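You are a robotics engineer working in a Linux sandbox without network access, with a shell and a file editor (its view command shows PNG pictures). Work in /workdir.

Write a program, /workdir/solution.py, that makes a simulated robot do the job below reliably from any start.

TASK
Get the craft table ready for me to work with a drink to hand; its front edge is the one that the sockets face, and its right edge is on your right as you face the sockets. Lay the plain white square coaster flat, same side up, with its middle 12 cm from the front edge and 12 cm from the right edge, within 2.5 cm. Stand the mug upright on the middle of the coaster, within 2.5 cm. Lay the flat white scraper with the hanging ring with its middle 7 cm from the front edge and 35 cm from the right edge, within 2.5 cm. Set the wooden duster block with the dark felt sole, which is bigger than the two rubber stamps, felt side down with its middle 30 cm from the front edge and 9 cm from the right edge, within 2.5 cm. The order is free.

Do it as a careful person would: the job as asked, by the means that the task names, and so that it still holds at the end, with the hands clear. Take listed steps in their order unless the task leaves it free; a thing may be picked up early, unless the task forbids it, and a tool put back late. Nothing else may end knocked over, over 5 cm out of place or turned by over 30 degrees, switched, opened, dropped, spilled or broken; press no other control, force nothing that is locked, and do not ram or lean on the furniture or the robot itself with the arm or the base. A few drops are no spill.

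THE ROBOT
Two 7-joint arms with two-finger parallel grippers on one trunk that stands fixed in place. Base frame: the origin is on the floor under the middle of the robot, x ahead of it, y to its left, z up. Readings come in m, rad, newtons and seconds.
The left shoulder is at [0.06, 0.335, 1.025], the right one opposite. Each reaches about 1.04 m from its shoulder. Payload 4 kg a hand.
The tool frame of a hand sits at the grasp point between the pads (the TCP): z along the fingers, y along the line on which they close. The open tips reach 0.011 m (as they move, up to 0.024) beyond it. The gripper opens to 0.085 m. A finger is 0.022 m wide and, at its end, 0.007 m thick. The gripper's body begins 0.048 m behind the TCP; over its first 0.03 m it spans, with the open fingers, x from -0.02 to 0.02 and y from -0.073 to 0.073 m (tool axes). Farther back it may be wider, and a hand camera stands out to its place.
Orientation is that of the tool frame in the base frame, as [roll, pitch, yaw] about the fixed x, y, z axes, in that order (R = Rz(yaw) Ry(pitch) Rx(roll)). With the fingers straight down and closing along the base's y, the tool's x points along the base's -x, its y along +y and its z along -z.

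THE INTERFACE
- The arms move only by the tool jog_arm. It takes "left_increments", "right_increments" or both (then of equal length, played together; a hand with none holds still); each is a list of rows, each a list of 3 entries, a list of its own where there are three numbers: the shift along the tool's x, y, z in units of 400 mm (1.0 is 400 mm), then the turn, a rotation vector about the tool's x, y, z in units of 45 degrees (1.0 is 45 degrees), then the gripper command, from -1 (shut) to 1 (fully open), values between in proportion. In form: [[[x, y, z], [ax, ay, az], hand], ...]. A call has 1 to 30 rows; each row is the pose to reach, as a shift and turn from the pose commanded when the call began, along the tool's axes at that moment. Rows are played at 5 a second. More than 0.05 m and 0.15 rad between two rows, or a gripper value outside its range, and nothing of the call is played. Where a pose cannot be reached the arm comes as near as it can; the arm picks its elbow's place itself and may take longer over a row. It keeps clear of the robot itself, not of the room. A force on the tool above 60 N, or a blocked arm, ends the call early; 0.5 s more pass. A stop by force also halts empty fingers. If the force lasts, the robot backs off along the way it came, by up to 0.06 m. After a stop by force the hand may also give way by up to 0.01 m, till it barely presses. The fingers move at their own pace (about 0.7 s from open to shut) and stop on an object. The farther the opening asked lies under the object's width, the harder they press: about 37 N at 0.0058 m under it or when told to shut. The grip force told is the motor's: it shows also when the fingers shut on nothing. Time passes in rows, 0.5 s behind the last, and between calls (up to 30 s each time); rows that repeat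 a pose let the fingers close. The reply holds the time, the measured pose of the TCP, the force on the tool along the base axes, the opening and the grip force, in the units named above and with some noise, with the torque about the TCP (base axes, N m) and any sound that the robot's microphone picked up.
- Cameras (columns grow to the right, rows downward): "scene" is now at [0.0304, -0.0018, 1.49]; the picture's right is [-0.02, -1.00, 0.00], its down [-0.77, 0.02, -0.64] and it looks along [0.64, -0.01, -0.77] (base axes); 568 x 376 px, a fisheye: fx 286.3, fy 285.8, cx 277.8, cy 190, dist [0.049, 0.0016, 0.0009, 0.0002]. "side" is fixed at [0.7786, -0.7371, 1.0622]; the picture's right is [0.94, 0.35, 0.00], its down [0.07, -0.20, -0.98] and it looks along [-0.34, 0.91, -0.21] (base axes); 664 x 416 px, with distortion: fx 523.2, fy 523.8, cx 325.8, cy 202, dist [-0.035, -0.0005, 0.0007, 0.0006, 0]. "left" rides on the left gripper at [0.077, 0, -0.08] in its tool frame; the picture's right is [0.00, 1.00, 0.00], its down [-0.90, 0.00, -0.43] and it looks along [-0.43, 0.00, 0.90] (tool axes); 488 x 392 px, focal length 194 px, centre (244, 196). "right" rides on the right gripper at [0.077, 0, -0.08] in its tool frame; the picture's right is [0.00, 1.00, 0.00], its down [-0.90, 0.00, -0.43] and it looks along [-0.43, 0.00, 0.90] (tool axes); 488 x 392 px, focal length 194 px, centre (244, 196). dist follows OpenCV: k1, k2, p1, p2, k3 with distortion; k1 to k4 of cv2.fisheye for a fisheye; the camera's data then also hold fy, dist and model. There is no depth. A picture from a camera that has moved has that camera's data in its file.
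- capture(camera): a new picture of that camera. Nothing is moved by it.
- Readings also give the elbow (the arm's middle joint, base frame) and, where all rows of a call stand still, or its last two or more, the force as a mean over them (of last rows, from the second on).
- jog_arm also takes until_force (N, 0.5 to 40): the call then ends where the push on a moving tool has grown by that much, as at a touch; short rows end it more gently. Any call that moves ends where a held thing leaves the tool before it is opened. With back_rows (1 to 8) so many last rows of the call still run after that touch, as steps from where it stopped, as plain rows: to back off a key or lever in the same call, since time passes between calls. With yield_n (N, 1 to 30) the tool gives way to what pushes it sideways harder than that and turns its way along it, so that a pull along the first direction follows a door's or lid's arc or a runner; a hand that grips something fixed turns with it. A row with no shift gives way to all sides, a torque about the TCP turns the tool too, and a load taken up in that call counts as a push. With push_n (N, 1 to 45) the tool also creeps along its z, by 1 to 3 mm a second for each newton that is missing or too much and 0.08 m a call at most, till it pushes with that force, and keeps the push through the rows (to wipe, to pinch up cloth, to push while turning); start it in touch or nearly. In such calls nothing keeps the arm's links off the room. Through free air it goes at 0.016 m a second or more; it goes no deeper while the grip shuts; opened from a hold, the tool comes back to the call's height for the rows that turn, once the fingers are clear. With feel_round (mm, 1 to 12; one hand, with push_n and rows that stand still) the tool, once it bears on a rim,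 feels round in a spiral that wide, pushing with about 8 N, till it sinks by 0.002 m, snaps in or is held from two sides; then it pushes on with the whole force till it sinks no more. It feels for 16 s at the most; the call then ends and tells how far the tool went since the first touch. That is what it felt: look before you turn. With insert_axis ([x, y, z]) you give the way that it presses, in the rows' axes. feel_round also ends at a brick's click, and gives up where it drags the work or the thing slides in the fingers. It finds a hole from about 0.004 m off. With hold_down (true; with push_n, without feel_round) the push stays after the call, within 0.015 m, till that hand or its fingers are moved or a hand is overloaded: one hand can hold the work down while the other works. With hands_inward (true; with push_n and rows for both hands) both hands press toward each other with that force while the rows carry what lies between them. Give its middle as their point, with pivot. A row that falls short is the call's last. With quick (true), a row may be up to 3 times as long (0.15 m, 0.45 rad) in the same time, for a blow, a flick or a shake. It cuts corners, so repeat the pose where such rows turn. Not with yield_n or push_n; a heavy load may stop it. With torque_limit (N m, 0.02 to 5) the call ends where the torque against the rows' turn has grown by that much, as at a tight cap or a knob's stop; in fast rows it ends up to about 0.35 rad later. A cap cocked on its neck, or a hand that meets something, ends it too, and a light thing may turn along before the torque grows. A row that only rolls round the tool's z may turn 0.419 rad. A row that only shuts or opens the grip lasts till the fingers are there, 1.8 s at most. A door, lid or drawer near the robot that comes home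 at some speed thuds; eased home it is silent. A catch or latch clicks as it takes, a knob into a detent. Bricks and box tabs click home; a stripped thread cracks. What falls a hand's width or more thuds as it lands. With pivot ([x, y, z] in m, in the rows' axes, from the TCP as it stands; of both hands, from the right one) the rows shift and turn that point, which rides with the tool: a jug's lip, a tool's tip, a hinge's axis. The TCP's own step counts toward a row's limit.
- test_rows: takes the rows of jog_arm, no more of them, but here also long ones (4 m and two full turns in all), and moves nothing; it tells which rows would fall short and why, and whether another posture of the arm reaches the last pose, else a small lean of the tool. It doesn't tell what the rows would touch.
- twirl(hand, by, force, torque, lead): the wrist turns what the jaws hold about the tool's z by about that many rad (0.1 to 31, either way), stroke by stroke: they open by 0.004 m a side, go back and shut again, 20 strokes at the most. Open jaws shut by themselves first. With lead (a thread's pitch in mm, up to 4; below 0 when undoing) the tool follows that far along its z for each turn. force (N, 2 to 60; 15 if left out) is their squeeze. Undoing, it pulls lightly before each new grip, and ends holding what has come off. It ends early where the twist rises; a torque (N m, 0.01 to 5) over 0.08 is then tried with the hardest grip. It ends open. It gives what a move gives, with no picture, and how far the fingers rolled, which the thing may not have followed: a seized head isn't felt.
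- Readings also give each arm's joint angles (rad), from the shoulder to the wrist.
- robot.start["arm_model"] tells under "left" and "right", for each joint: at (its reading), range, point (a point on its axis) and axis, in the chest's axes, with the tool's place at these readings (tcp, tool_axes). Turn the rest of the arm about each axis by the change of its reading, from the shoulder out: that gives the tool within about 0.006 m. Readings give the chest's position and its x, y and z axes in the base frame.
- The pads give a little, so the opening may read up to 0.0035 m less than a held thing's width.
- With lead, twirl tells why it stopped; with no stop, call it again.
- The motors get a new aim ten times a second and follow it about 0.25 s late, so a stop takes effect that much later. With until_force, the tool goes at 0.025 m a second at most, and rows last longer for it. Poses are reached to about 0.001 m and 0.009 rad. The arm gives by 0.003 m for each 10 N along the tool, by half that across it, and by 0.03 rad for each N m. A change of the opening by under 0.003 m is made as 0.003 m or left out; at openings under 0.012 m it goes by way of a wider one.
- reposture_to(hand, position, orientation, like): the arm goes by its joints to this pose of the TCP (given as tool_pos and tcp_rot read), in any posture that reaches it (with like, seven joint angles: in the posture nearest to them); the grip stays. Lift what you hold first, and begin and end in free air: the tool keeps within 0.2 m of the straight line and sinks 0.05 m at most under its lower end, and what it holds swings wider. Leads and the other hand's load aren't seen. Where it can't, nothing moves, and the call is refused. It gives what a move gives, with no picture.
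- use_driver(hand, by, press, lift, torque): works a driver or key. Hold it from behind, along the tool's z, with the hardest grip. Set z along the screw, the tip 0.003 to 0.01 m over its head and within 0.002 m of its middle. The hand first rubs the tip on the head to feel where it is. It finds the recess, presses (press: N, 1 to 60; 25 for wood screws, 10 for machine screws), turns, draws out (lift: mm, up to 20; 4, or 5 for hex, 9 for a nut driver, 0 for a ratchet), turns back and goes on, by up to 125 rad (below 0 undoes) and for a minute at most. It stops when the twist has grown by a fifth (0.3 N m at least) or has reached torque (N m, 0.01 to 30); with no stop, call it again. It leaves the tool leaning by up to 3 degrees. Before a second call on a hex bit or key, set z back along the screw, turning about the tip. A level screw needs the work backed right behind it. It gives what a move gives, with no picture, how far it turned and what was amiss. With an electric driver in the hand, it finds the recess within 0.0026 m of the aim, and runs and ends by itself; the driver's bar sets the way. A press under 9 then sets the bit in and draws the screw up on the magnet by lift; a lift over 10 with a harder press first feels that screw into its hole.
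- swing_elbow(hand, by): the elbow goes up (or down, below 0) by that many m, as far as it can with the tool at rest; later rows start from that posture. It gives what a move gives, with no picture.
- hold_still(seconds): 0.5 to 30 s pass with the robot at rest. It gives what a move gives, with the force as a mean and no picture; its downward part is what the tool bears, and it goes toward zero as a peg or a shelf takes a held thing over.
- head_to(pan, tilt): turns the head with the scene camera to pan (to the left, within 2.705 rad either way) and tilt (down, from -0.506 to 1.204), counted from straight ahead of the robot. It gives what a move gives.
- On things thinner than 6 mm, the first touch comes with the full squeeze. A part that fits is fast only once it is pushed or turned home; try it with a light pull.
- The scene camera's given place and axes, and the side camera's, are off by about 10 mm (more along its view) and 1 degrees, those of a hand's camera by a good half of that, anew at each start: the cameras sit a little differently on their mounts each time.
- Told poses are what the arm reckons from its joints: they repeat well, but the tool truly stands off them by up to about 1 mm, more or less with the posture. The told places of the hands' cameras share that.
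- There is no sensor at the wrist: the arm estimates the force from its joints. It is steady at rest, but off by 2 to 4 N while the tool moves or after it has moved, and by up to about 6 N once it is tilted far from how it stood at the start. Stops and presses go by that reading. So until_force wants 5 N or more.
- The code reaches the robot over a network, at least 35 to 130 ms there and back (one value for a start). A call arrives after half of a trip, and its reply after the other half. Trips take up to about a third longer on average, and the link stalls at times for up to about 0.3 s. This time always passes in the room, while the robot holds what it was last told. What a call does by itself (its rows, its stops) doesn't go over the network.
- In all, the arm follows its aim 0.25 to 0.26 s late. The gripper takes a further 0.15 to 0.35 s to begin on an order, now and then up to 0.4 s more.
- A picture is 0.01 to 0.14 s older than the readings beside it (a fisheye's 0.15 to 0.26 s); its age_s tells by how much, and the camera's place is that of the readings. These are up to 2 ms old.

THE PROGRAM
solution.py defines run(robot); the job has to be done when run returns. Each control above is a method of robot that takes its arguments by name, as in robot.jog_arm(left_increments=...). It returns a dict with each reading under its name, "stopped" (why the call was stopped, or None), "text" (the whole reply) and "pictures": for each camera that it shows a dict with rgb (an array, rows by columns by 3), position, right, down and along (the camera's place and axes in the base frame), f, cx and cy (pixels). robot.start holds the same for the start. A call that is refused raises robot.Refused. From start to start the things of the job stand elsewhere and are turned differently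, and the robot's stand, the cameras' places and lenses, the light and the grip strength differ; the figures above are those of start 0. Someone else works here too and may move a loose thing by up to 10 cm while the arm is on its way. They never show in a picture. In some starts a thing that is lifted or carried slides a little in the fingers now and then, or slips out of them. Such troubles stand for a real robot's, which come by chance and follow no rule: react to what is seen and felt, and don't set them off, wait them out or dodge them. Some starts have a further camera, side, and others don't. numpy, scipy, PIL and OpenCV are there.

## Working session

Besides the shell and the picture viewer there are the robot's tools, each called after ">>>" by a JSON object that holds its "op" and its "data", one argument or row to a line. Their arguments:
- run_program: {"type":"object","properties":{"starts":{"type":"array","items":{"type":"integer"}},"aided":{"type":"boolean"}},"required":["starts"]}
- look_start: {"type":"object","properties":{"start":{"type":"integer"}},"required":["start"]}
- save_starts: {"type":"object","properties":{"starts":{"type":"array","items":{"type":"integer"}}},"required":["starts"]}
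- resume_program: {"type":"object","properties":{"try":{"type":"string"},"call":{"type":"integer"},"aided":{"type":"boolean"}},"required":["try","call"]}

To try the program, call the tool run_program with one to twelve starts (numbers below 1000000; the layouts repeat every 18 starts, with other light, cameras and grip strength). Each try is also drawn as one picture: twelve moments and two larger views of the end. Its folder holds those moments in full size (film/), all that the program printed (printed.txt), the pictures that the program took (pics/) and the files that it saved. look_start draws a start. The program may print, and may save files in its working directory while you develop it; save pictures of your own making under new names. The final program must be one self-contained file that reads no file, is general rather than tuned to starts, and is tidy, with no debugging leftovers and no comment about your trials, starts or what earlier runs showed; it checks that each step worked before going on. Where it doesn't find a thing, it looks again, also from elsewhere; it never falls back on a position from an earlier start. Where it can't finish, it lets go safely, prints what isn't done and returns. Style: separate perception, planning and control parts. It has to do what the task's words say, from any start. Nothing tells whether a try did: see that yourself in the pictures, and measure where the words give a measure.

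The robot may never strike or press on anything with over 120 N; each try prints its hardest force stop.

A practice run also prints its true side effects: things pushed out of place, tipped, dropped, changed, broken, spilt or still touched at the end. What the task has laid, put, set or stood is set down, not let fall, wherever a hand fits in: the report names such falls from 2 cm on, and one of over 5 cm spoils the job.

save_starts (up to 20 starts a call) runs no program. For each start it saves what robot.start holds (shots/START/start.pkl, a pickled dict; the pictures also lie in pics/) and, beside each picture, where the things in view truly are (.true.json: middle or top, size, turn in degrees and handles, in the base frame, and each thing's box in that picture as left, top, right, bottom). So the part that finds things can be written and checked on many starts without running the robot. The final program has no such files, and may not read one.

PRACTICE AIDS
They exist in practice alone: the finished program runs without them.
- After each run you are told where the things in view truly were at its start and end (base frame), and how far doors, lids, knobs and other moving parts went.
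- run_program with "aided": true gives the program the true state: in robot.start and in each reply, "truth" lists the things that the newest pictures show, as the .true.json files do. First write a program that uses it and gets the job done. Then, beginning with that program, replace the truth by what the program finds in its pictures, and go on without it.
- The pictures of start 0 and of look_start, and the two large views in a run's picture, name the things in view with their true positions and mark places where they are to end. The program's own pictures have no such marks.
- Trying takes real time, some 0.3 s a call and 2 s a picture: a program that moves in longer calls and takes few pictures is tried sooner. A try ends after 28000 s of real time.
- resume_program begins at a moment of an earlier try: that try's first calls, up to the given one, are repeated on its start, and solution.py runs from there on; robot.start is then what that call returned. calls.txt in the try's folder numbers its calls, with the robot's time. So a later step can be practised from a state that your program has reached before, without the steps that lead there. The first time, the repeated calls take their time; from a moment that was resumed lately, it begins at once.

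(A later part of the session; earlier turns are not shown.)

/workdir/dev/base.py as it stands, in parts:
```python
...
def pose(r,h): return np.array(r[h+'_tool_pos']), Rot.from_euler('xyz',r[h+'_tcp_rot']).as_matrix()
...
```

>>> {"op": "run_program", "data": {
  "starts": [18,19,20,21,22,23,24,25,26],
  "aided": true
}}

```text
start 18: the program ran to its end; ended at 49 s after 34 calls; force stops 0; side effects: none; picture: runs/005_start18/film.png
truly, at the start (base frame, m): blank coaster middle [0.585, 0.335, 0.744], turned -8.0 degrees; craft table top top [0.87, 0.41, 0.74], turned -90.0 degrees; printed mug middle [0.533, 0.007, 0.787], turned -90.0 degrees; scraper middle [0.681, -0.122, 0.744], turned -93.0 degrees; felt duster block middle [0.765, -0.085, 0.756], turned -1.0 degrees; kraft gift box middle [0.76, 0.23, 0.755], turned -87.0 degrees; rubber stamp middle [0.76, 0.37, 0.754], turned -84.0 degrees; embossing folder with copper foil middle [0.765, 0.04, 0.744], turned -90.0 degrees
truly, at the end (base frame, m): blank coaster middle [0.585, 0.335, 0.744], turned -8.0 degrees; craft table top top [0.87, 0.41, 0.74], turned -90.0 degrees; printed mug middle [0.575, -0.078, 0.787], turned -93.0 degrees; scraper middle [0.681, -0.122, 0.744], turned -93.0 degrees; felt duster block middle [0.765, -0.085, 0.756], turned -1.0 degrees; embossing folder with copper foil middle [0.765, 0.04, 0.744], turned -90.0 degrees; kraft gift box middle [0.76, 0.23, 0.755], turned -87.0 degrees; rubber stamp middle [0.76, 0.37, 0.754], turned -84.0 degrees; embossing press crank middle [0.928, -0.085, 0.863], turned to 0.0 degrees (shut 0.0, open 1130.0); open blue ink pad middle [0.88, 0.21, 0.747], turned -90.0 degrees
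truly, parts that move: embossing press crank turns from 0 (shut) to 1130 (open) degrees: 0 at the start, 0 to 0 on the way, 0 at the end; embossing press pressure knob turns from 0 (shut) to 120 (open) degrees: 0 at the start, 0 to 0 on the way, 0 at the end; embossing press roller yoke slides from 0 (shut) to 4 (open) mm: -0 at the start, -0 to -0 on the way, -0 at the end; embossing press pressure roller turns from 0 (shut) to 360 (open) degrees: 0 at the start, 0 to 0 on the way, 0 at the end; embossing press bed slides from 0 (shut) to 235 (open) mm: 0 at the start, 0 to 0 on the way, 0 at the end; sealing wax pot power switch turns from -12 (shut) to 12 (open) degrees: -12 at the start, -12 to -12 on the way, -12 at the end; embossing heat tool power switch turns from -12 (shut) to 12 (open) degrees: -12 at the start, -12 to -12 on the way, -12 at the end

start 19: the program ran to its end; ended at 49 s after 34 calls; force stops 0; side effects: none; picture: runs/005_start19/film.png
truly, at the start (base frame, m): blank coaster middle [0.602, 0.393, 0.744], turned 126.0 degrees; craft table top top [0.87, 0.36, 0.74], turned -90.0 degrees; printed mug middle [0.625, 0.007, 0.787], turned -90.0 degrees; scraper middle [0.681, -0.172, 0.744], turned -93.0 degrees; felt duster block middle [0.765, -0.135, 0.756], turned -1.0 degrees; rubber stamp middle [0.76, 0.32, 0.754], turned -84.0 degrees; kraft gift box middle [0.76, 0.18, 0.755], turned -87.0 degrees; rubber stamp middle [0.765, 0.4, 0.754], turned -83.0 degrees; sealing wax block middle [0.76, 0.495, 0.746], turned -65.0 degrees; open red ink pad middle [0.88, 0.28, 0.747], turned -90.0 degrees; open blue ink pad middle [0.88, 0.16, 0.747], turned -90.0 degrees; embossing folder with copper foil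 middle [0.765, -0.01, 0.744], turned -90.0 degrees; sealing wax block middle [0.75, 0.535, 0.746], turned -90.0 degrees; sealing wax pot power switch middle [0.966, 0.185, 0.762], turned to -12.0 degrees (shut -12.0, open 12.0)
truly, at the end (base frame, m): blank coaster middle [0.602, 0.393, 0.744], turned 126.0 degrees; craft table top top [0.87, 0.36, 0.74], turned -90.0 degrees; printed mug middle [0.625, 0.007, 0.787], turned -90.0 degrees; scraper middle [0.681, -0.172, 0.744], turned -93.0 degrees; felt duster block middle [0.765, -0.135, 0.756], turned -1.0 degrees; embossing folder with copper foil middle [0.765, -0.01, 0.744], turned -90.0 degrees; kraft gift box middle [0.76, 0.18, 0.755], turned -87.0 degrees; open blue ink pad middle [0.88, 0.16, 0.747], turned -90.0 degrees; rubber stamp middle [0.76, 0.32, 0.754], turned -84.0 degrees; embossing press crank middle [0.928, -0.135, 0.863], turned to 0.0 degrees (shut 0.0, open 1130.0); open red ink pad middle [0.88, 0.28, 0.747], turned -90.0 degrees; sealing wax pot power switch middle [0.966, 0.185, 0.762], turned to -12.0 degrees (shut -12.0, open 12.0); rubber stamp middle [0.765, 0.4, 0.754], turned -83.0 degrees
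truly, parts that move: sealing wax pot power switch turns from -12 (shut) to 12 (open) degrees: -12 at the start, -12 to -12 on the way, -12 at the end; embossing press crank turns from 0 (shut) to 1130 (open) degrees: 0 at the start, 0 to 0 on the way, 0 at the end; embossing press pressure knob turns from 0 (shut) to 120 (open) degrees: 0 at the start, 0 to 0 on the way, 0 at the end; embossing press roller yoke slides from 0 (shut) to 4 (open) mm: -0 at the start, -0 to -0 on the way, -0 at the end; embossing press pressure roller turns from 0 (shut) to 360 (open) degrees: 0 at the start, 0 to 0 on the way, 0 at the end; embossing press bed slides from 0 (shut) to 235 (open) mm: 0 at the start, 0 to 0 on the way, 0 at the end; embossing heat tool power switch turns from -12 (shut) to 12 (open) degrees: -12 at the start, -12 to -12 on the way, -12 at the end

start 20: the program ran to its end; ended at 49 s after 34 calls; force stops 0; side effects: none; picture: runs/005_start20/film.png
truly, at the start (base frame, m): blank coaster middle [0.522, 0.198, 0.744], turned 67.0 degrees; craft table top top [0.82, 0.36, 0.74], turned -90.0 degrees; printed mug middle [0.522, 0.051, 0.787], turned -90.0 degrees; scraper middle [0.631, -0.172, 0.744], turned -93.0 degrees; felt duster block middle [0.715, -0.135, 0.756], turned -1.0 degrees; kraft gift box middle [0.71, 0.18, 0.755], turned -87.0 degrees; embossing folder with copper foil middle [0.715, -0.01, 0.744], turned -90.0 degrees; embossing press crank middle [0.878, -0.135, 0.863], turned to 0.0 degrees (shut 0.0, open 1130.0)
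truly, at the end (base frame, m): blank coaster middle [0.522, 0.198, 0.744], turned 67.0 degrees; craft table top top [0.82, 0.36, 0.74], turned -90.0 degrees; printed mug middle [0.522, 0.051, 0.787], turned -90.0 degrees; scraper middle [0.631, -0.172, 0.744], turned -93.0 degrees; felt duster block middle [0.715, -0.135, 0.756], turned -1.0 degrees; kraft gift box middle [0.71, 0.18, 0.755], turned -87.0 degrees; embossing folder with copper foil middle [0.715, -0.01, 0.744], turned -90.0 degrees; rubber stamp middle [0.71, 0.32, 0.754], turned -84.0 degrees; open blue ink pad middle [0.83, 0.16, 0.747], turned -90.0 degrees; rubber stamp middle [0.715, 0.4, 0.754], turned -83.0 degrees; open red ink pad middle [0.83, 0.28, 0.747], turned -90.0 degrees; embossing press crank middle [0.878, -0.135, 0.863], turned to 0.0 degrees (shut 0.0, open 1130.0)
truly, parts that move: embossing press crank turns from 0 (shut) to 1130 (open) degrees: 0 at the start, 0 to 0 on the way, 0 at the end; embossing press pressure knob turns from 0 (shut) to 120 (open) degrees: 0 at the start, 0 to 0 on the way, 0 at the end; embossing press roller yoke slides from 0 (shut) to 4 (open) mm: -0 at the start, -0 to -0 on the way, -0 at the end; embossing press pressure roller turns from 0 (shut) to 360 (open) degrees: 0 at the start, 0 to 0 on the way, 0 at the end; embossing press bed slides from 0 (shut) to 235 (open) mm: 0 at the start, 0 to 0 on the way, 0 at the end

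start 21: the program ran to its end; ended at 52 s after 34 calls; force stops 0; side effects: none; picture: runs/005_start21/film.png
truly, at the start (base frame, m): blank coaster middle [0.663, 0.481, 0.744], turned -103.0 degrees; craft table top top [0.87, 0.41, 0.74], turned -90.0 degrees; printed mug middle [0.674, 0.053, 0.787], turned -90.0 degrees; scraper middle [0.681, -0.122, 0.744], turned -93.0 degrees; felt duster block middle [0.765, -0.085, 0.756], turned -1.0 degrees; kraft gift box middle [0.76, 0.23, 0.755], turned -87.0 degrees; embossing folder with copper foil middle [0.765, 0.04, 0.744], turned -90.0 degrees; rubber stamp middle [0.76, 0.37, 0.754], turned -84.0 degrees; embossing press crank middle [0.928, -0.085, 0.863], turned to 0.0 degrees (shut 0.0, open 1130.0); rubber stamp middle [0.765, 0.45, 0.754], turned -83.0 degrees
truly, at the end (base frame, m): blank coaster middle [0.663, 0.481, 0.744], turned -103.0 degrees; craft table top top [0.87, 0.41, 0.74], turned -90.0 degrees; printed mug middle [0.674, 0.053, 0.787], turned -90.0 degrees; scraper middle [0.681, -0.122, 0.744], turned -93.0 degrees; felt duster block middle [0.765, -0.085, 0.756], turned -1.0 degrees; embossing folder with copper foil middle [0.765, 0.04, 0.744], turned -90.0 degrees; kraft gift box middle [0.76, 0.23, 0.755], turned -87.0 degrees; open blue ink pad middle [0.88, 0.21, 0.747], turned -90.0 degrees; embossing press crank middle [0.928, -0.085, 0.863], turned to 0.0 degrees (shut 0.0, open 1130.0); rubber stamp middle [0.76, 0.37, 0.754], turned -84.0 degrees; open red ink pad middle [0.88, 0.33, 0.747], turned -90.0 degrees; sealing wax pot power switch middle [0.966, 0.235, 0.762], turned to -12.0 degrees (shut -12.0, open 12.0); rubber stamp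 middle [0.765, 0.45, 0.754], turned -83.0 degrees; embossing press pressure knob middle [1.05, -0.085, 0.891], turned to 0.0 degrees (shut 0.0, open 120.0); embossing press bed middle [1.05, 0.03, 0.777], slid to 0.0 (shut 0.0, open 0.235); embossing press roller yoke middle [1.05, -0.085, 0.849], slid to -0.0 (shut 0.0, open 0.004)
truly, parts that move: embossing press crank turns from 0 (shut) to 1130 (open) degrees: 0 at the start, 0 to 0 on the way, 0 at the end; embossing press pressure knob turns from 0 (shut) to 120 (open) degrees: 0 at the start, 0 to 0 on the way, 0 at the end; embossing press roller yoke slides from 0 (shut) to 4 (open) mm: -0 at the start, -0 to -0 on the way, -0 at the end; embossing press pressure roller turns from 0 (shut) to 360 (open) degrees: 0 at the start, 0 to 0 on the way, 0 at the end; embossing press bed slides from 0 (shut) to 235 (open) mm: 0 at the start, 0 to 0 on the way, 0 at the end; sealing wax pot power switch turns from -12 (shut) to 12 (open) degrees: -12 at the start, -12 to -12 on the way, -12 at the end; embossing heat tool power switch turns from -12 (shut) to 12 (open) degrees: -12 at the start, -12 to -12 on the way, -12 at the end

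start 22: the program ran to its end; ended at 51 s after 34 calls; force stops 0; side effects: none; picture: runs/005_start22/film.png
truly, at the start (base frame, m): blank coaster middle [0.581, 0.588, 0.744], turned -6.0 degrees; craft table top top [0.87, 0.51, 0.74], turned -90.0 degrees; printed mug middle [0.636, 0.266, 0.787], turned -90.0 degrees; scraper middle [0.681, -0.022, 0.744], turned -93.0 degrees; felt duster block middle [0.765, 0.015, 0.756], turned -1.0 degrees; kraft gift box middle [0.76, 0.33, 0.755], turned -87.0 degrees; rubber stamp middle [0.76, 0.47, 0.754], turned -84.0 degrees; embossing folder with copper foil middle [0.765, 0.14, 0.744], turned -90.0 degrees; rubber stamp middle [0.765, 0.55, 0.754], turned -83.0 degrees
truly, at the end (base frame, m): blank coaster middle [0.581, 0.588, 0.744], turned -6.0 degrees; craft table top top [0.87, 0.51, 0.74], turned -90.0 degrees; printed mug middle [0.636, 0.266, 0.787], turned -90.0 degrees; scraper middle [0.681, -0.022, 0.744], turned -93.0 degrees; felt duster block middle [0.765, 0.015, 0.756], turned -1.0 degrees; kraft gift box middle [0.76, 0.33, 0.755], turned -87.0 degrees; rubber stamp middle [0.76, 0.47, 0.754], turned -84.0 degrees; embossing folder with copper foil middle [0.765, 0.14, 0.744], turned -90.0 degrees; open blue ink pad middle [0.88, 0.31, 0.747], turned -90.0 degrees; rubber stamp middle [0.765, 0.55, 0.754], turned -83.0 degrees; open red ink pad middle [0.88, 0.43, 0.747], turned -90.0 degrees; sealing wax pot power switch middle [0.966, 0.335, 0.762], turned to -12.0 degrees (shut -12.0, open 12.0); sealing wax block middle [0.76, 0.645, 0.746], turned -65.0 degrees; embossing press crank middle [0.928, 0.015, 0.863], turned to 0.0 degrees (shut 0.0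, open 1130.0)
truly, parts that move: embossing press crank turns from 0 (shut) to 1130 (open) degrees: 0 at the start, 0 to 0 on the way, 0 at the end; embossing press pressure knob turns from 0 (shut) to 120 (open) degrees: 0 at the start, 0 to 0 on the way, 0 at the end; embossing press roller yoke slides from 0 (shut) to 4 (open) mm: -0 at the start, -0 to -0 on the way, -0 at the end; embossing press pressure roller turns from 0 (shut) to 360 (open) degrees: 0 at the start, 0 to 0 on the way, 0 at the end; embossing press bed slides from 0 (shut) to 235 (open) mm: 0 at the start, 0 to 0 on the way, 0 at the end; sealing wax pot power switch turns from -12 (shut) to 12 (open) degrees: -12 at the start, -12 to -12 on the way, -12 at the end; embossing heat tool power switch turns from -12 (shut) to 12 (open) degrees: -12 at the start, -12 to -12 on the way, -12 at the end

start 23: the program ran to its end; ended at 49 s after 34 calls; force stops 0; side effects: none; picture: runs/005_start23/film.png
truly, at the start (base frame, m): blank coaster middle [0.627, 0.408, 0.744], turned -88.0 degrees; craft table top top [0.97, 0.46, 0.74], turned -90.0 degrees; printed mug middle [0.585, 0.169, 0.787], turned -90.0 degrees; scraper middle [0.781, -0.072, 0.744], turned -93.0 degrees; felt duster block middle [0.865, -0.035, 0.756], turned -1.0 degrees; kraft gift box middle [0.86, 0.28, 0.755], turned -87.0 degrees; rubber stamp middle [0.86, 0.42, 0.754], turned -84.0 degrees; embossing folder with copper foil middle [0.865, 0.09, 0.744], turned -90.0 degrees; rubber stamp middle [0.865, 0.5, 0.754], turned -83.0 degrees
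truly, at the end (base frame, m): blank coaster middle [0.627, 0.408, 0.744], turned -88.0 degrees; printed mug middle [0.641, 0.097, 0.787], turned -89.0 degrees; scraper middle [0.781, -0.072, 0.744], turned -93.0 degrees; felt duster block middle [0.865, -0.035, 0.756], turned -1.0 degrees; kraft gift box middle [0.86, 0.28, 0.755], turned -87.0 degrees; embossing folder with copper foil middle [0.865, 0.09, 0.744], turned -90.0 degrees; rubber stamp middle [0.86, 0.42, 0.754], turned -84.0 degrees
truly, parts that move: embossing press crank turns from 0 (shut) to 1130 (open) degrees: 0 at the start, 0 to 0 on the way, 0 at the end; embossing press pressure knob turns from 0 (shut) to 120 (open) degrees: 0 at the start, 0 to 0 on the way, 0 at the end; embossing press bed slides from 0 (shut) to 235 (open) mm: 0 at the start, 0 to 0 on the way, 0 at the end; sealing wax pot power switch turns from -12 (shut) to 12 (open) degrees: -12 at the start, -12 to -12 on the way, -12 at the end

start 24: the program ran to its end; ended at 52 s after 34 calls; force stops 0; side effects: none; picture: runs/005_start24/film.png
truly, at the start (base frame, m): blank coaster middle [0.68, 0.496, 0.744], turned 149.0 degrees; craft table top top [0.97, 0.41, 0.74], turned -90.0 degrees; printed mug middle [0.759, 0.23, 0.787], turned -90.0 degrees; scraper middle [0.781, -0.122, 0.744], turned -93.0 degrees; felt duster block middle [0.865, -0.085, 0.756], turned -1.0 degrees; rubber stamp middle [0.86, 0.37, 0.754], turned -84.0 degrees; rubber stamp middle [0.865, 0.45, 0.754], turned -83.0 degrees; kraft gift box middle [0.86, 0.23, 0.755], turned -87.0 degrees
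truly, at the end (base frame, m): blank coaster middle [0.68, 0.496, 0.744], turned 149.0 degrees; craft table top top [0.97, 0.41, 0.74], turned -90.0 degrees; printed mug middle [0.759, 0.23, 0.787], turned -90.0 degrees; scraper middle [0.781, -0.122, 0.744], turned -93.0 degrees; felt duster block middle [0.865, -0.085, 0.756], turned -1.0 degrees; kraft gift box middle [0.86, 0.23, 0.755], turned -87.0 degrees; rubber stamp middle [0.86, 0.37, 0.754], turned -84.0 degrees; rubber stamp middle [0.865, 0.45, 0.754], turned -83.0 degrees; open red ink pad middle [0.98, 0.33, 0.747], turned -90.0 degrees; open blue ink pad middle [0.98, 0.21, 0.747], turned -90.0 degrees; embossing folder with copper foil middle [0.865, 0.04, 0.744], turned -90.0 degrees; sealing wax block middle [0.86, 0.545, 0.746], turned -65.0 degrees; sealing wax pot power switch middle [1.066, 0.235, 0.762], turned to -12.0 degrees (shut -12.0, open 12.0); sealing wax block middle [0.85, 0.585, 0.746], turned -90.0 degrees; embossing heat tool power switch middle [1.106, 0.41, 0.799], turned to -12.0 degrees (shut -12.0, open 12.0); embossing heat tool middle [1.13, 0.482, 0.858], turned -90.0 degrees
truly, parts that move: embossing press crank turns from 0 (shut) to 1130 (open) degrees: 0 at the start, 0 to 0 on the way, 0 at the end; embossing press pressure knob turns from 0 (shut) to 120 (open) degrees: 0 at the start, 0 to 0 on the way, 0 at the end; embossing press roller yoke slides from 0 (shut) to 4 (open) mm: -0 at the start, -0 to -0 on the way, -0 at the end; embossing press pressure roller turns from 0 (shut) to 360 (open) degrees: 0 at the start, 0 to 0 on the way, 0 at the end; embossing press bed slides from 0 (shut) to 235 (open) mm: 0 at the start, 0 to 0 on the way, 0 at the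 end; sealing wax pot power switch turns from -12 (shut) to 12 (open) degrees: -12 at the start, -12 to -12 on the way, -12 at the end; embossing heat tool power switch turns from -12 (shut) to 12 (open) degrees: -12 at the start, -12 to -12 on the way, -12 at the end

start 25: the program ran to its end; ended at 51 s after 34 calls; force stops 0; side effects: none; picture: runs/005_start25/film.png
truly, at the start (base frame, m): blank coaster middle [0.641, 0.259, 0.744], turned 152.0 degrees; craft table top top [0.97, 0.31, 0.74], turned -90.0 degrees; printed mug middle [0.635, -0.05, 0.787], turned -90.0 degrees; scraper middle [0.781, -0.222, 0.744], turned -93.0 degrees; felt duster block middle [0.865, -0.185, 0.756], turned -1.0 degrees
truly, at the end (base frame, m): blank coaster middle [0.641, 0.259, 0.744], turned 152.0 degrees; craft table top top [0.97, 0.31, 0.74], turned -90.0 degrees; printed mug middle [0.635, -0.05, 0.787], turned -90.0 degrees; scraper middle [0.781, -0.222, 0.744], turned -93.0 degrees; felt duster block middle [0.865, -0.185, 0.756], turned -1.0 degrees; embossing folder with copper foil middle [0.865, -0.06, 0.744], turned -90.0 degrees; kraft gift box middle [0.86, 0.13, 0.755], turned -87.0 degrees; rubber stamp middle [0.86, 0.27, 0.754], turned -84.0 degrees; open blue ink pad middle [0.98, 0.11, 0.747], turned -90.0 degrees
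truly, parts that move: embossing press crank turns from 0 (shut) to 1130 (open) degrees: 0 at the start, 0 to 0 on the way, 0 at the end; embossing press roller yoke slides from 0 (shut) to 4 (open) mm: -0 at the start, -0 to -0 on the way, -0 at the end; embossing press pressure roller turns from 0 (shut) to 360 (open) degrees: 0 at the start, 0 to 0 on the way, 0 at the end; embossing press bed slides from 0 (shut) to 235 (open) mm: 0 at the start, 0 to 0 on the way, 0 at the end; sealing wax pot power switch turns from -12 (shut) to 12 (open) degrees: -12 at the start, -12 to -12 on the way, -12 at the end

start 26: the program ran to its end; ended at 55 s after 34 calls; force stops 0; side effects: none; picture: runs/005_start26/film.png
truly, at the start (base frame, m): blank coaster middle [0.457, 0.378, 0.744], turned 171.0 degrees; craft table top top [0.82, 0.36, 0.74], turned -90.0 degrees; printed mug middle [0.47, -0.056, 0.787], turned -90.0 degrees; scraper middle [0.631, -0.172, 0.744], turned -93.0 degrees; felt duster block middle [0.715, -0.135, 0.756], turned -1.0 degrees
truly, at the end (base frame, m): blank coaster middle [0.457, 0.378, 0.744], turned 171.0 degrees; craft table top top [0.82, 0.36, 0.74], turned -90.0 degrees; printed mug middle [0.47, -0.056, 0.787], turned -90.0 degrees; scraper middle [0.631, -0.172, 0.744], turned -93.0 degrees; felt duster block middle [0.715, -0.135, 0.756], turned -1.0 degrees; embossing folder with copper foil middle [0.715, -0.01, 0.744], turned -90.0 degrees; kraft gift box middle [0.71, 0.18, 0.755], turned -87.0 degrees
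truly, parts that move: embossing press crank turns from 0 (shut) to 1130 (open) degrees: 0 at the start, 0 to 0 on the way, 0 at the end; embossing press pressure knob turns from 0 (shut) to 120 (open) degrees: 0 at the start, 0 to 0 on the way, 0 at the end; embossing press roller yoke slides from 0 (shut) to 4 (open) mm: -0 at the start, -0 to -0 on the way, -0 at the end; embossing press pressure roller turns from 0 (shut) to 360 (open) degrees: 0 at the start, 0 to 0 on the way, 0 at the end; embossing press bed slides from 0 (shut) to 235 (open) mm: 0 at the start, 0 to 0 on the way, 0 at the end
```

```bash
cd /workdir; ls runs/005_start18; cat > dev/data.py <<'E'
import pickle,glob,cv2,numpy as np
def load(d):
    f=glob.glob(d+'/**/log.pkl',recursive=True)[0]
    log=pickle.load(open(f,'rb'))
    for e in log: e['pic']['rgb']=cv2.imdecode(e['pic']['rgb'],cv2.IMREAD_COLOR)
    return log
E
cd dev; python3 -c "
from data import *
for s in (18,23):
    for e in load(f'../runs/005_start{s}'):
        print(s,e['tag'],e['pose'][0],e['truth'].get('printed mug',{}).get('centre'))
ims=[]
for s in range(18,27):
    log=load(f'../runs/005_start{s}')
    ims.append(np.hstack([cv2.resize(log[k]['pic']['rgb'][:,:,::-1],None,fx=0.6,fy=0.6,interpolation=cv2.INTER_AREA) for k in (0,1,2,8,10,13)]))
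cv2.imwrite('t.png',np.vstack(ims[:7]))
"
```

```text
calls.txt
film
film.png
log.pkl
pics
printed.txt
solution.py
18 home [ 0.52   -0.2202  1.0598] [0.533, 0.007, 0.787]
18 home [0.5196 0.42   1.0599] [0.533, 0.007, 0.787]
18 survey [ 0.5097 -0.2702  0.96  ] [0.533, 0.007, 0.787]
18 survey [ 0.5099 -0.0196  0.9594] [0.533, 0.007, 0.787]
18 felt duster block [ 0.7232 -0.086   0.8945] [0.533, 0.007, 0.787]
18 felt duster block [ 0.7323 -0.0892  0.8195] [0.533, 0.007, 0.787]
18 scraper [ 0.6426 -0.1256  0.8851] [0.533, 0.007, 0.787]
18 scraper [ 0.6843 -0.1308  0.8098] [0.533, 0.007, 0.787]
18 survey [0.5095 0.5003 0.9592] [0.533, 0.007, 0.787]
18 survey [0.5099 0.2299 0.9598] [0.533, 0.007, 0.787]
18 blank coaster [0.5543 0.3292 0.8845] [0.533, 0.007, 0.787]
18 blank coaster [0.5787 0.3231 0.8098] [0.533, 0.007, 0.787]
18 printed mug [0.497  0.0523 0.9499] [0.533, 0.007, 0.787]
18 printed mug [0.5246 0.0677 0.875 ] [0.575, -0.078, 0.788]
23 home [ 0.5205 -0.2198  1.06  ] [0.585, 0.169, 0.787]
23 home [0.5193 0.4198 1.0598] [0.585, 0.169, 0.787]
23 survey [ 0.6104 -0.2204  0.9599] [0.585, 0.169, 0.787]
23 survey [0.6102 0.0299 0.9598] [0.585, 0.169, 0.787]
23 felt duster block [ 0.8173 -0.0092  0.8955] [0.585, 0.169, 0.787]
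23 felt duster block [ 0.854  -0.0405  0.8203] [0.585, 0.169, 0.787]
23 scraper [ 0.7472 -0.0633  0.8854] [0.585, 0.169, 0.787]
23 scraper [ 0.7774 -0.0667  0.8095] [0.585, 0.169, 0.787]
23 survey [0.6103 0.5505 0.96  ] [0.585, 0.169, 0.787]
23 survey [0.61   0.28   0.9602] [0.585, 0.169, 0.787]
23 blank coaster [0.6026 0.42   0.8852] [0.585, 0.169, 0.787]
23 blank coaster [0.6128 0.4035 0.81  ] [0.585, 0.169, 0.787]
23 printed mug [0.5541 0.2289 0.9504] [0.585, 0.169, 0.787]
23 printed mug [0.5649 0.223  0.8755] [0.641, 0.097, 0.788]
```

View /workdir/dev/t.png

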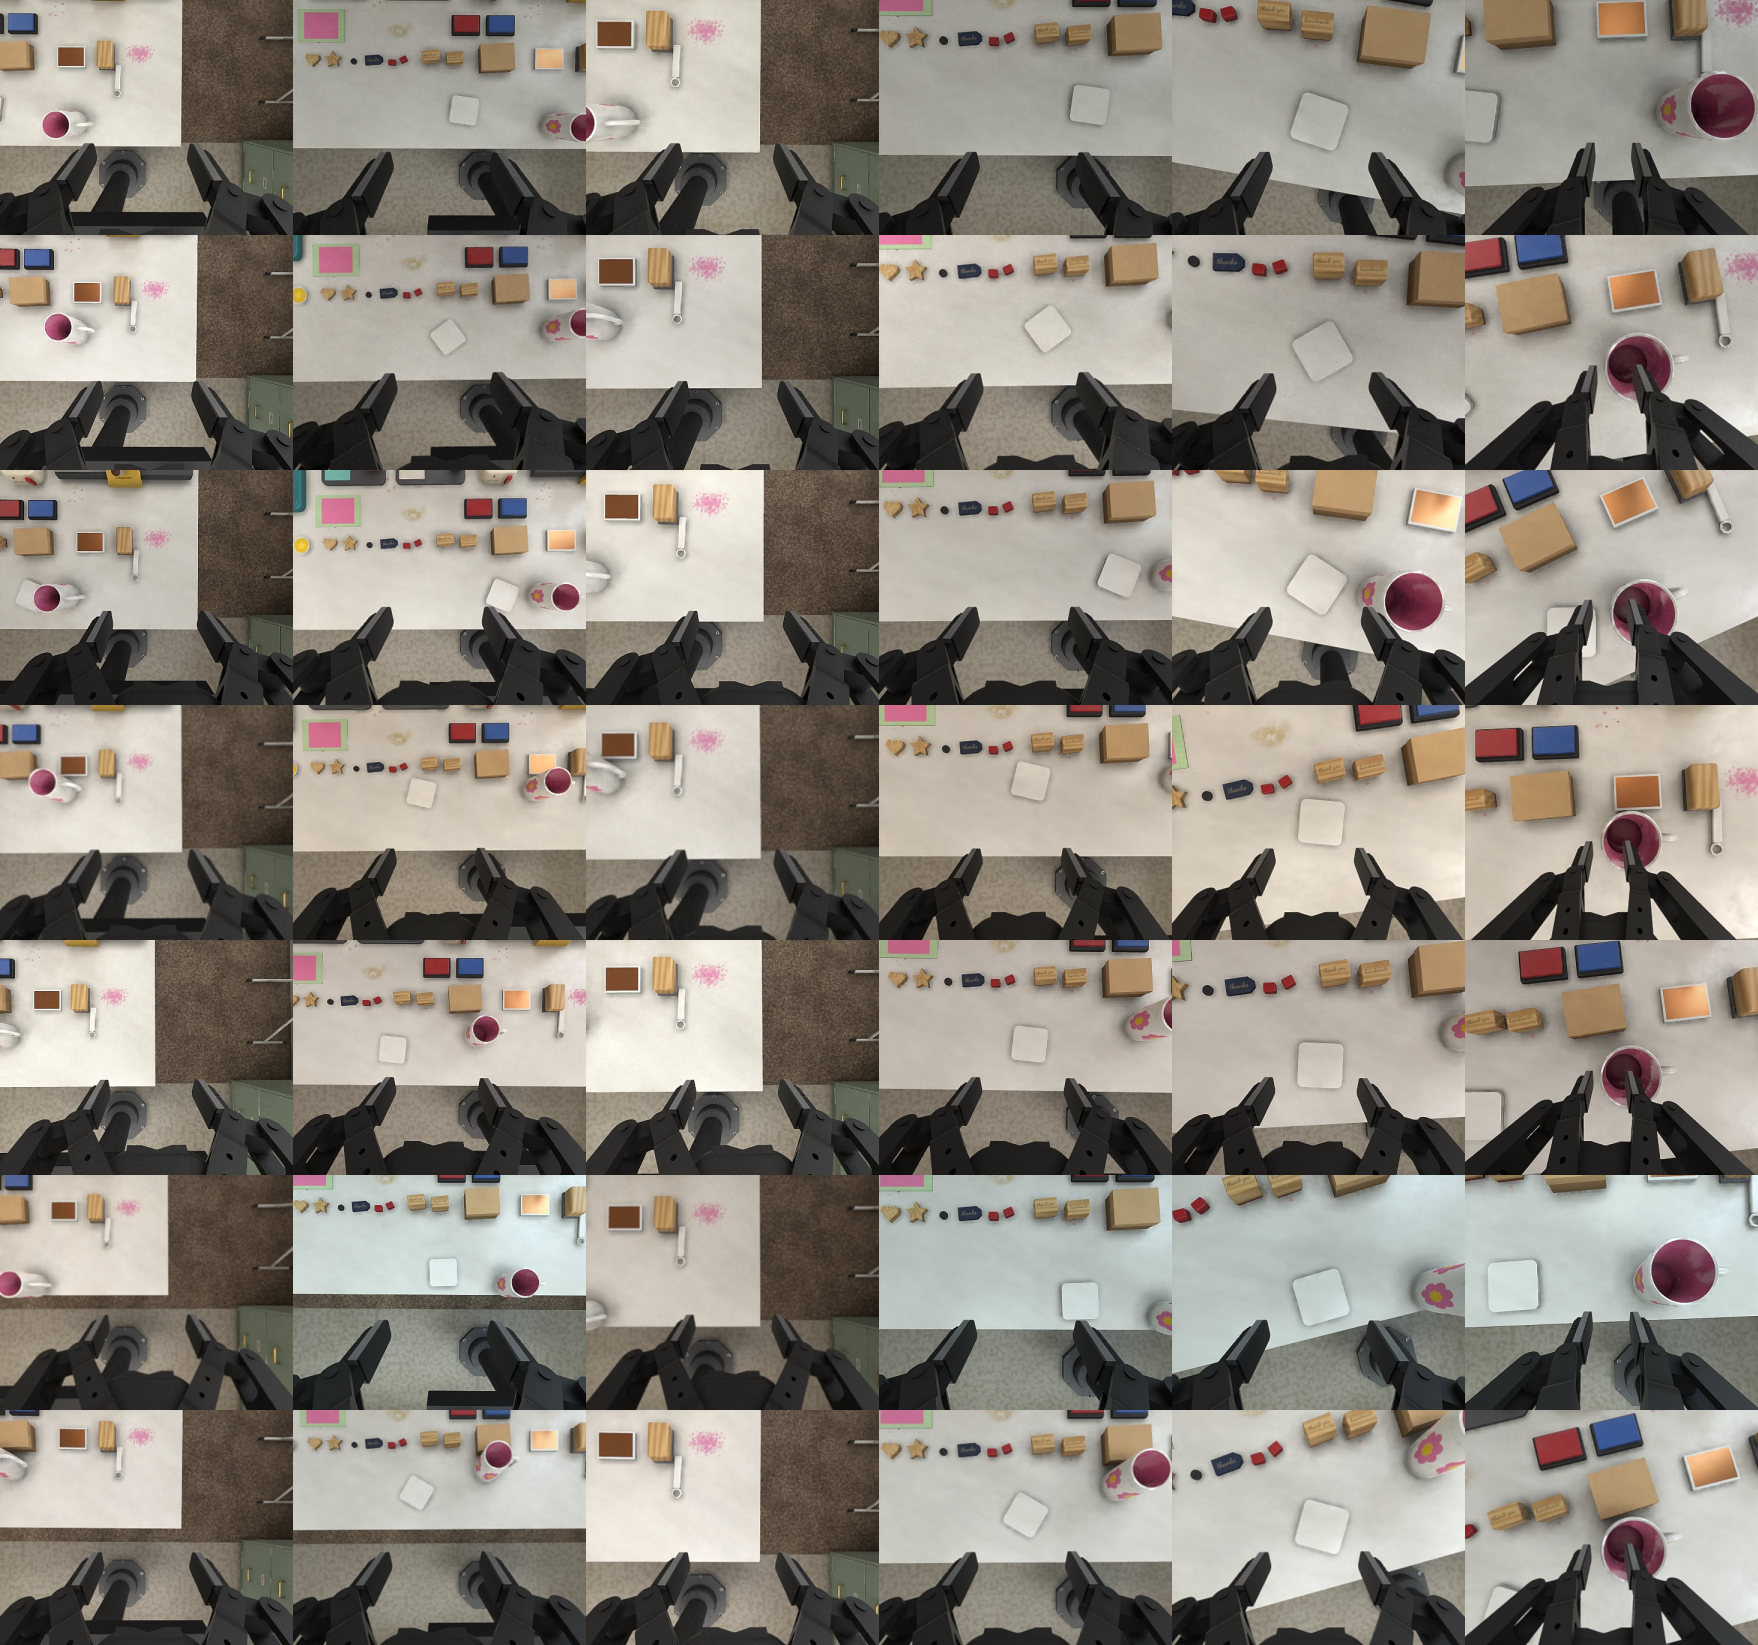

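```bash
cd /workdir/dev; cat > fing.py <<'E'
from data import *
from scipy.spatial.transform import Rotation as Rot
import glob
def proj(pic,pose,P):
    W=pose[0]+P@pose[1].T-pic['position']; A=np.column_stack([pic['right'],pic['down'],pic['along']]); c=W@A
    return c[:,:2]/c[:,2:]*pic['f']+[pic['cx'],pic['cy']]
def reach(w): return 0.024-0.0567+np.sqrt(0.057**2-(w/2-0.006)**2)
def box(x,y,z): return np.array([[a,b,c] for a in x for b in y for c in z])
ims=[]
for s,k in((18,4),(22,4),(20,7),(20,11)):
    e=load(f'../runs/005_start{s}')[k]; w=e['w']; r=reach(w)
    im=e['pic']['rgb'][:,:,::-1]; S=3; im=(255*(im/255.)**0.55).astype(np.uint8)
    big=cv2.resize(im,None,fx=S,fy=S,interpolation=cv2.INTER_CUBIC)
    for sg in(1,-1):
        pad=box((-.011,.011),(w/2,w/2+.007),(r,r-.0375))*[1,sg,1]
        kn=np.vstack([box((-.0135,.0135),(w/2+.002,w/2+.016),(r-.036,)),box((-.0195,.0195),(w/2+.002,w/2+.031),(r-.052,)),box((-.0195,.0195),(.008,.073),(-.085,))])*[1,sg,1]
        for P,c in((pad,(0,255,0)),(kn,(0,0,255))):
            q=(proj(e['pic'],e['pose'],P)+0.5)*S-0.5
            cv2.polylines(big,[cv2.convexHull(q.astype(np.int32))],True,c,1)
    ims.append(big[205*S:,90*S:400*S])
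cv2.imwrite('t.png',np.vstack([np.hstack(ims[:2]),np.hstack(ims[2:])]))
E
python3 fing.py
```

```text
(no output)
```

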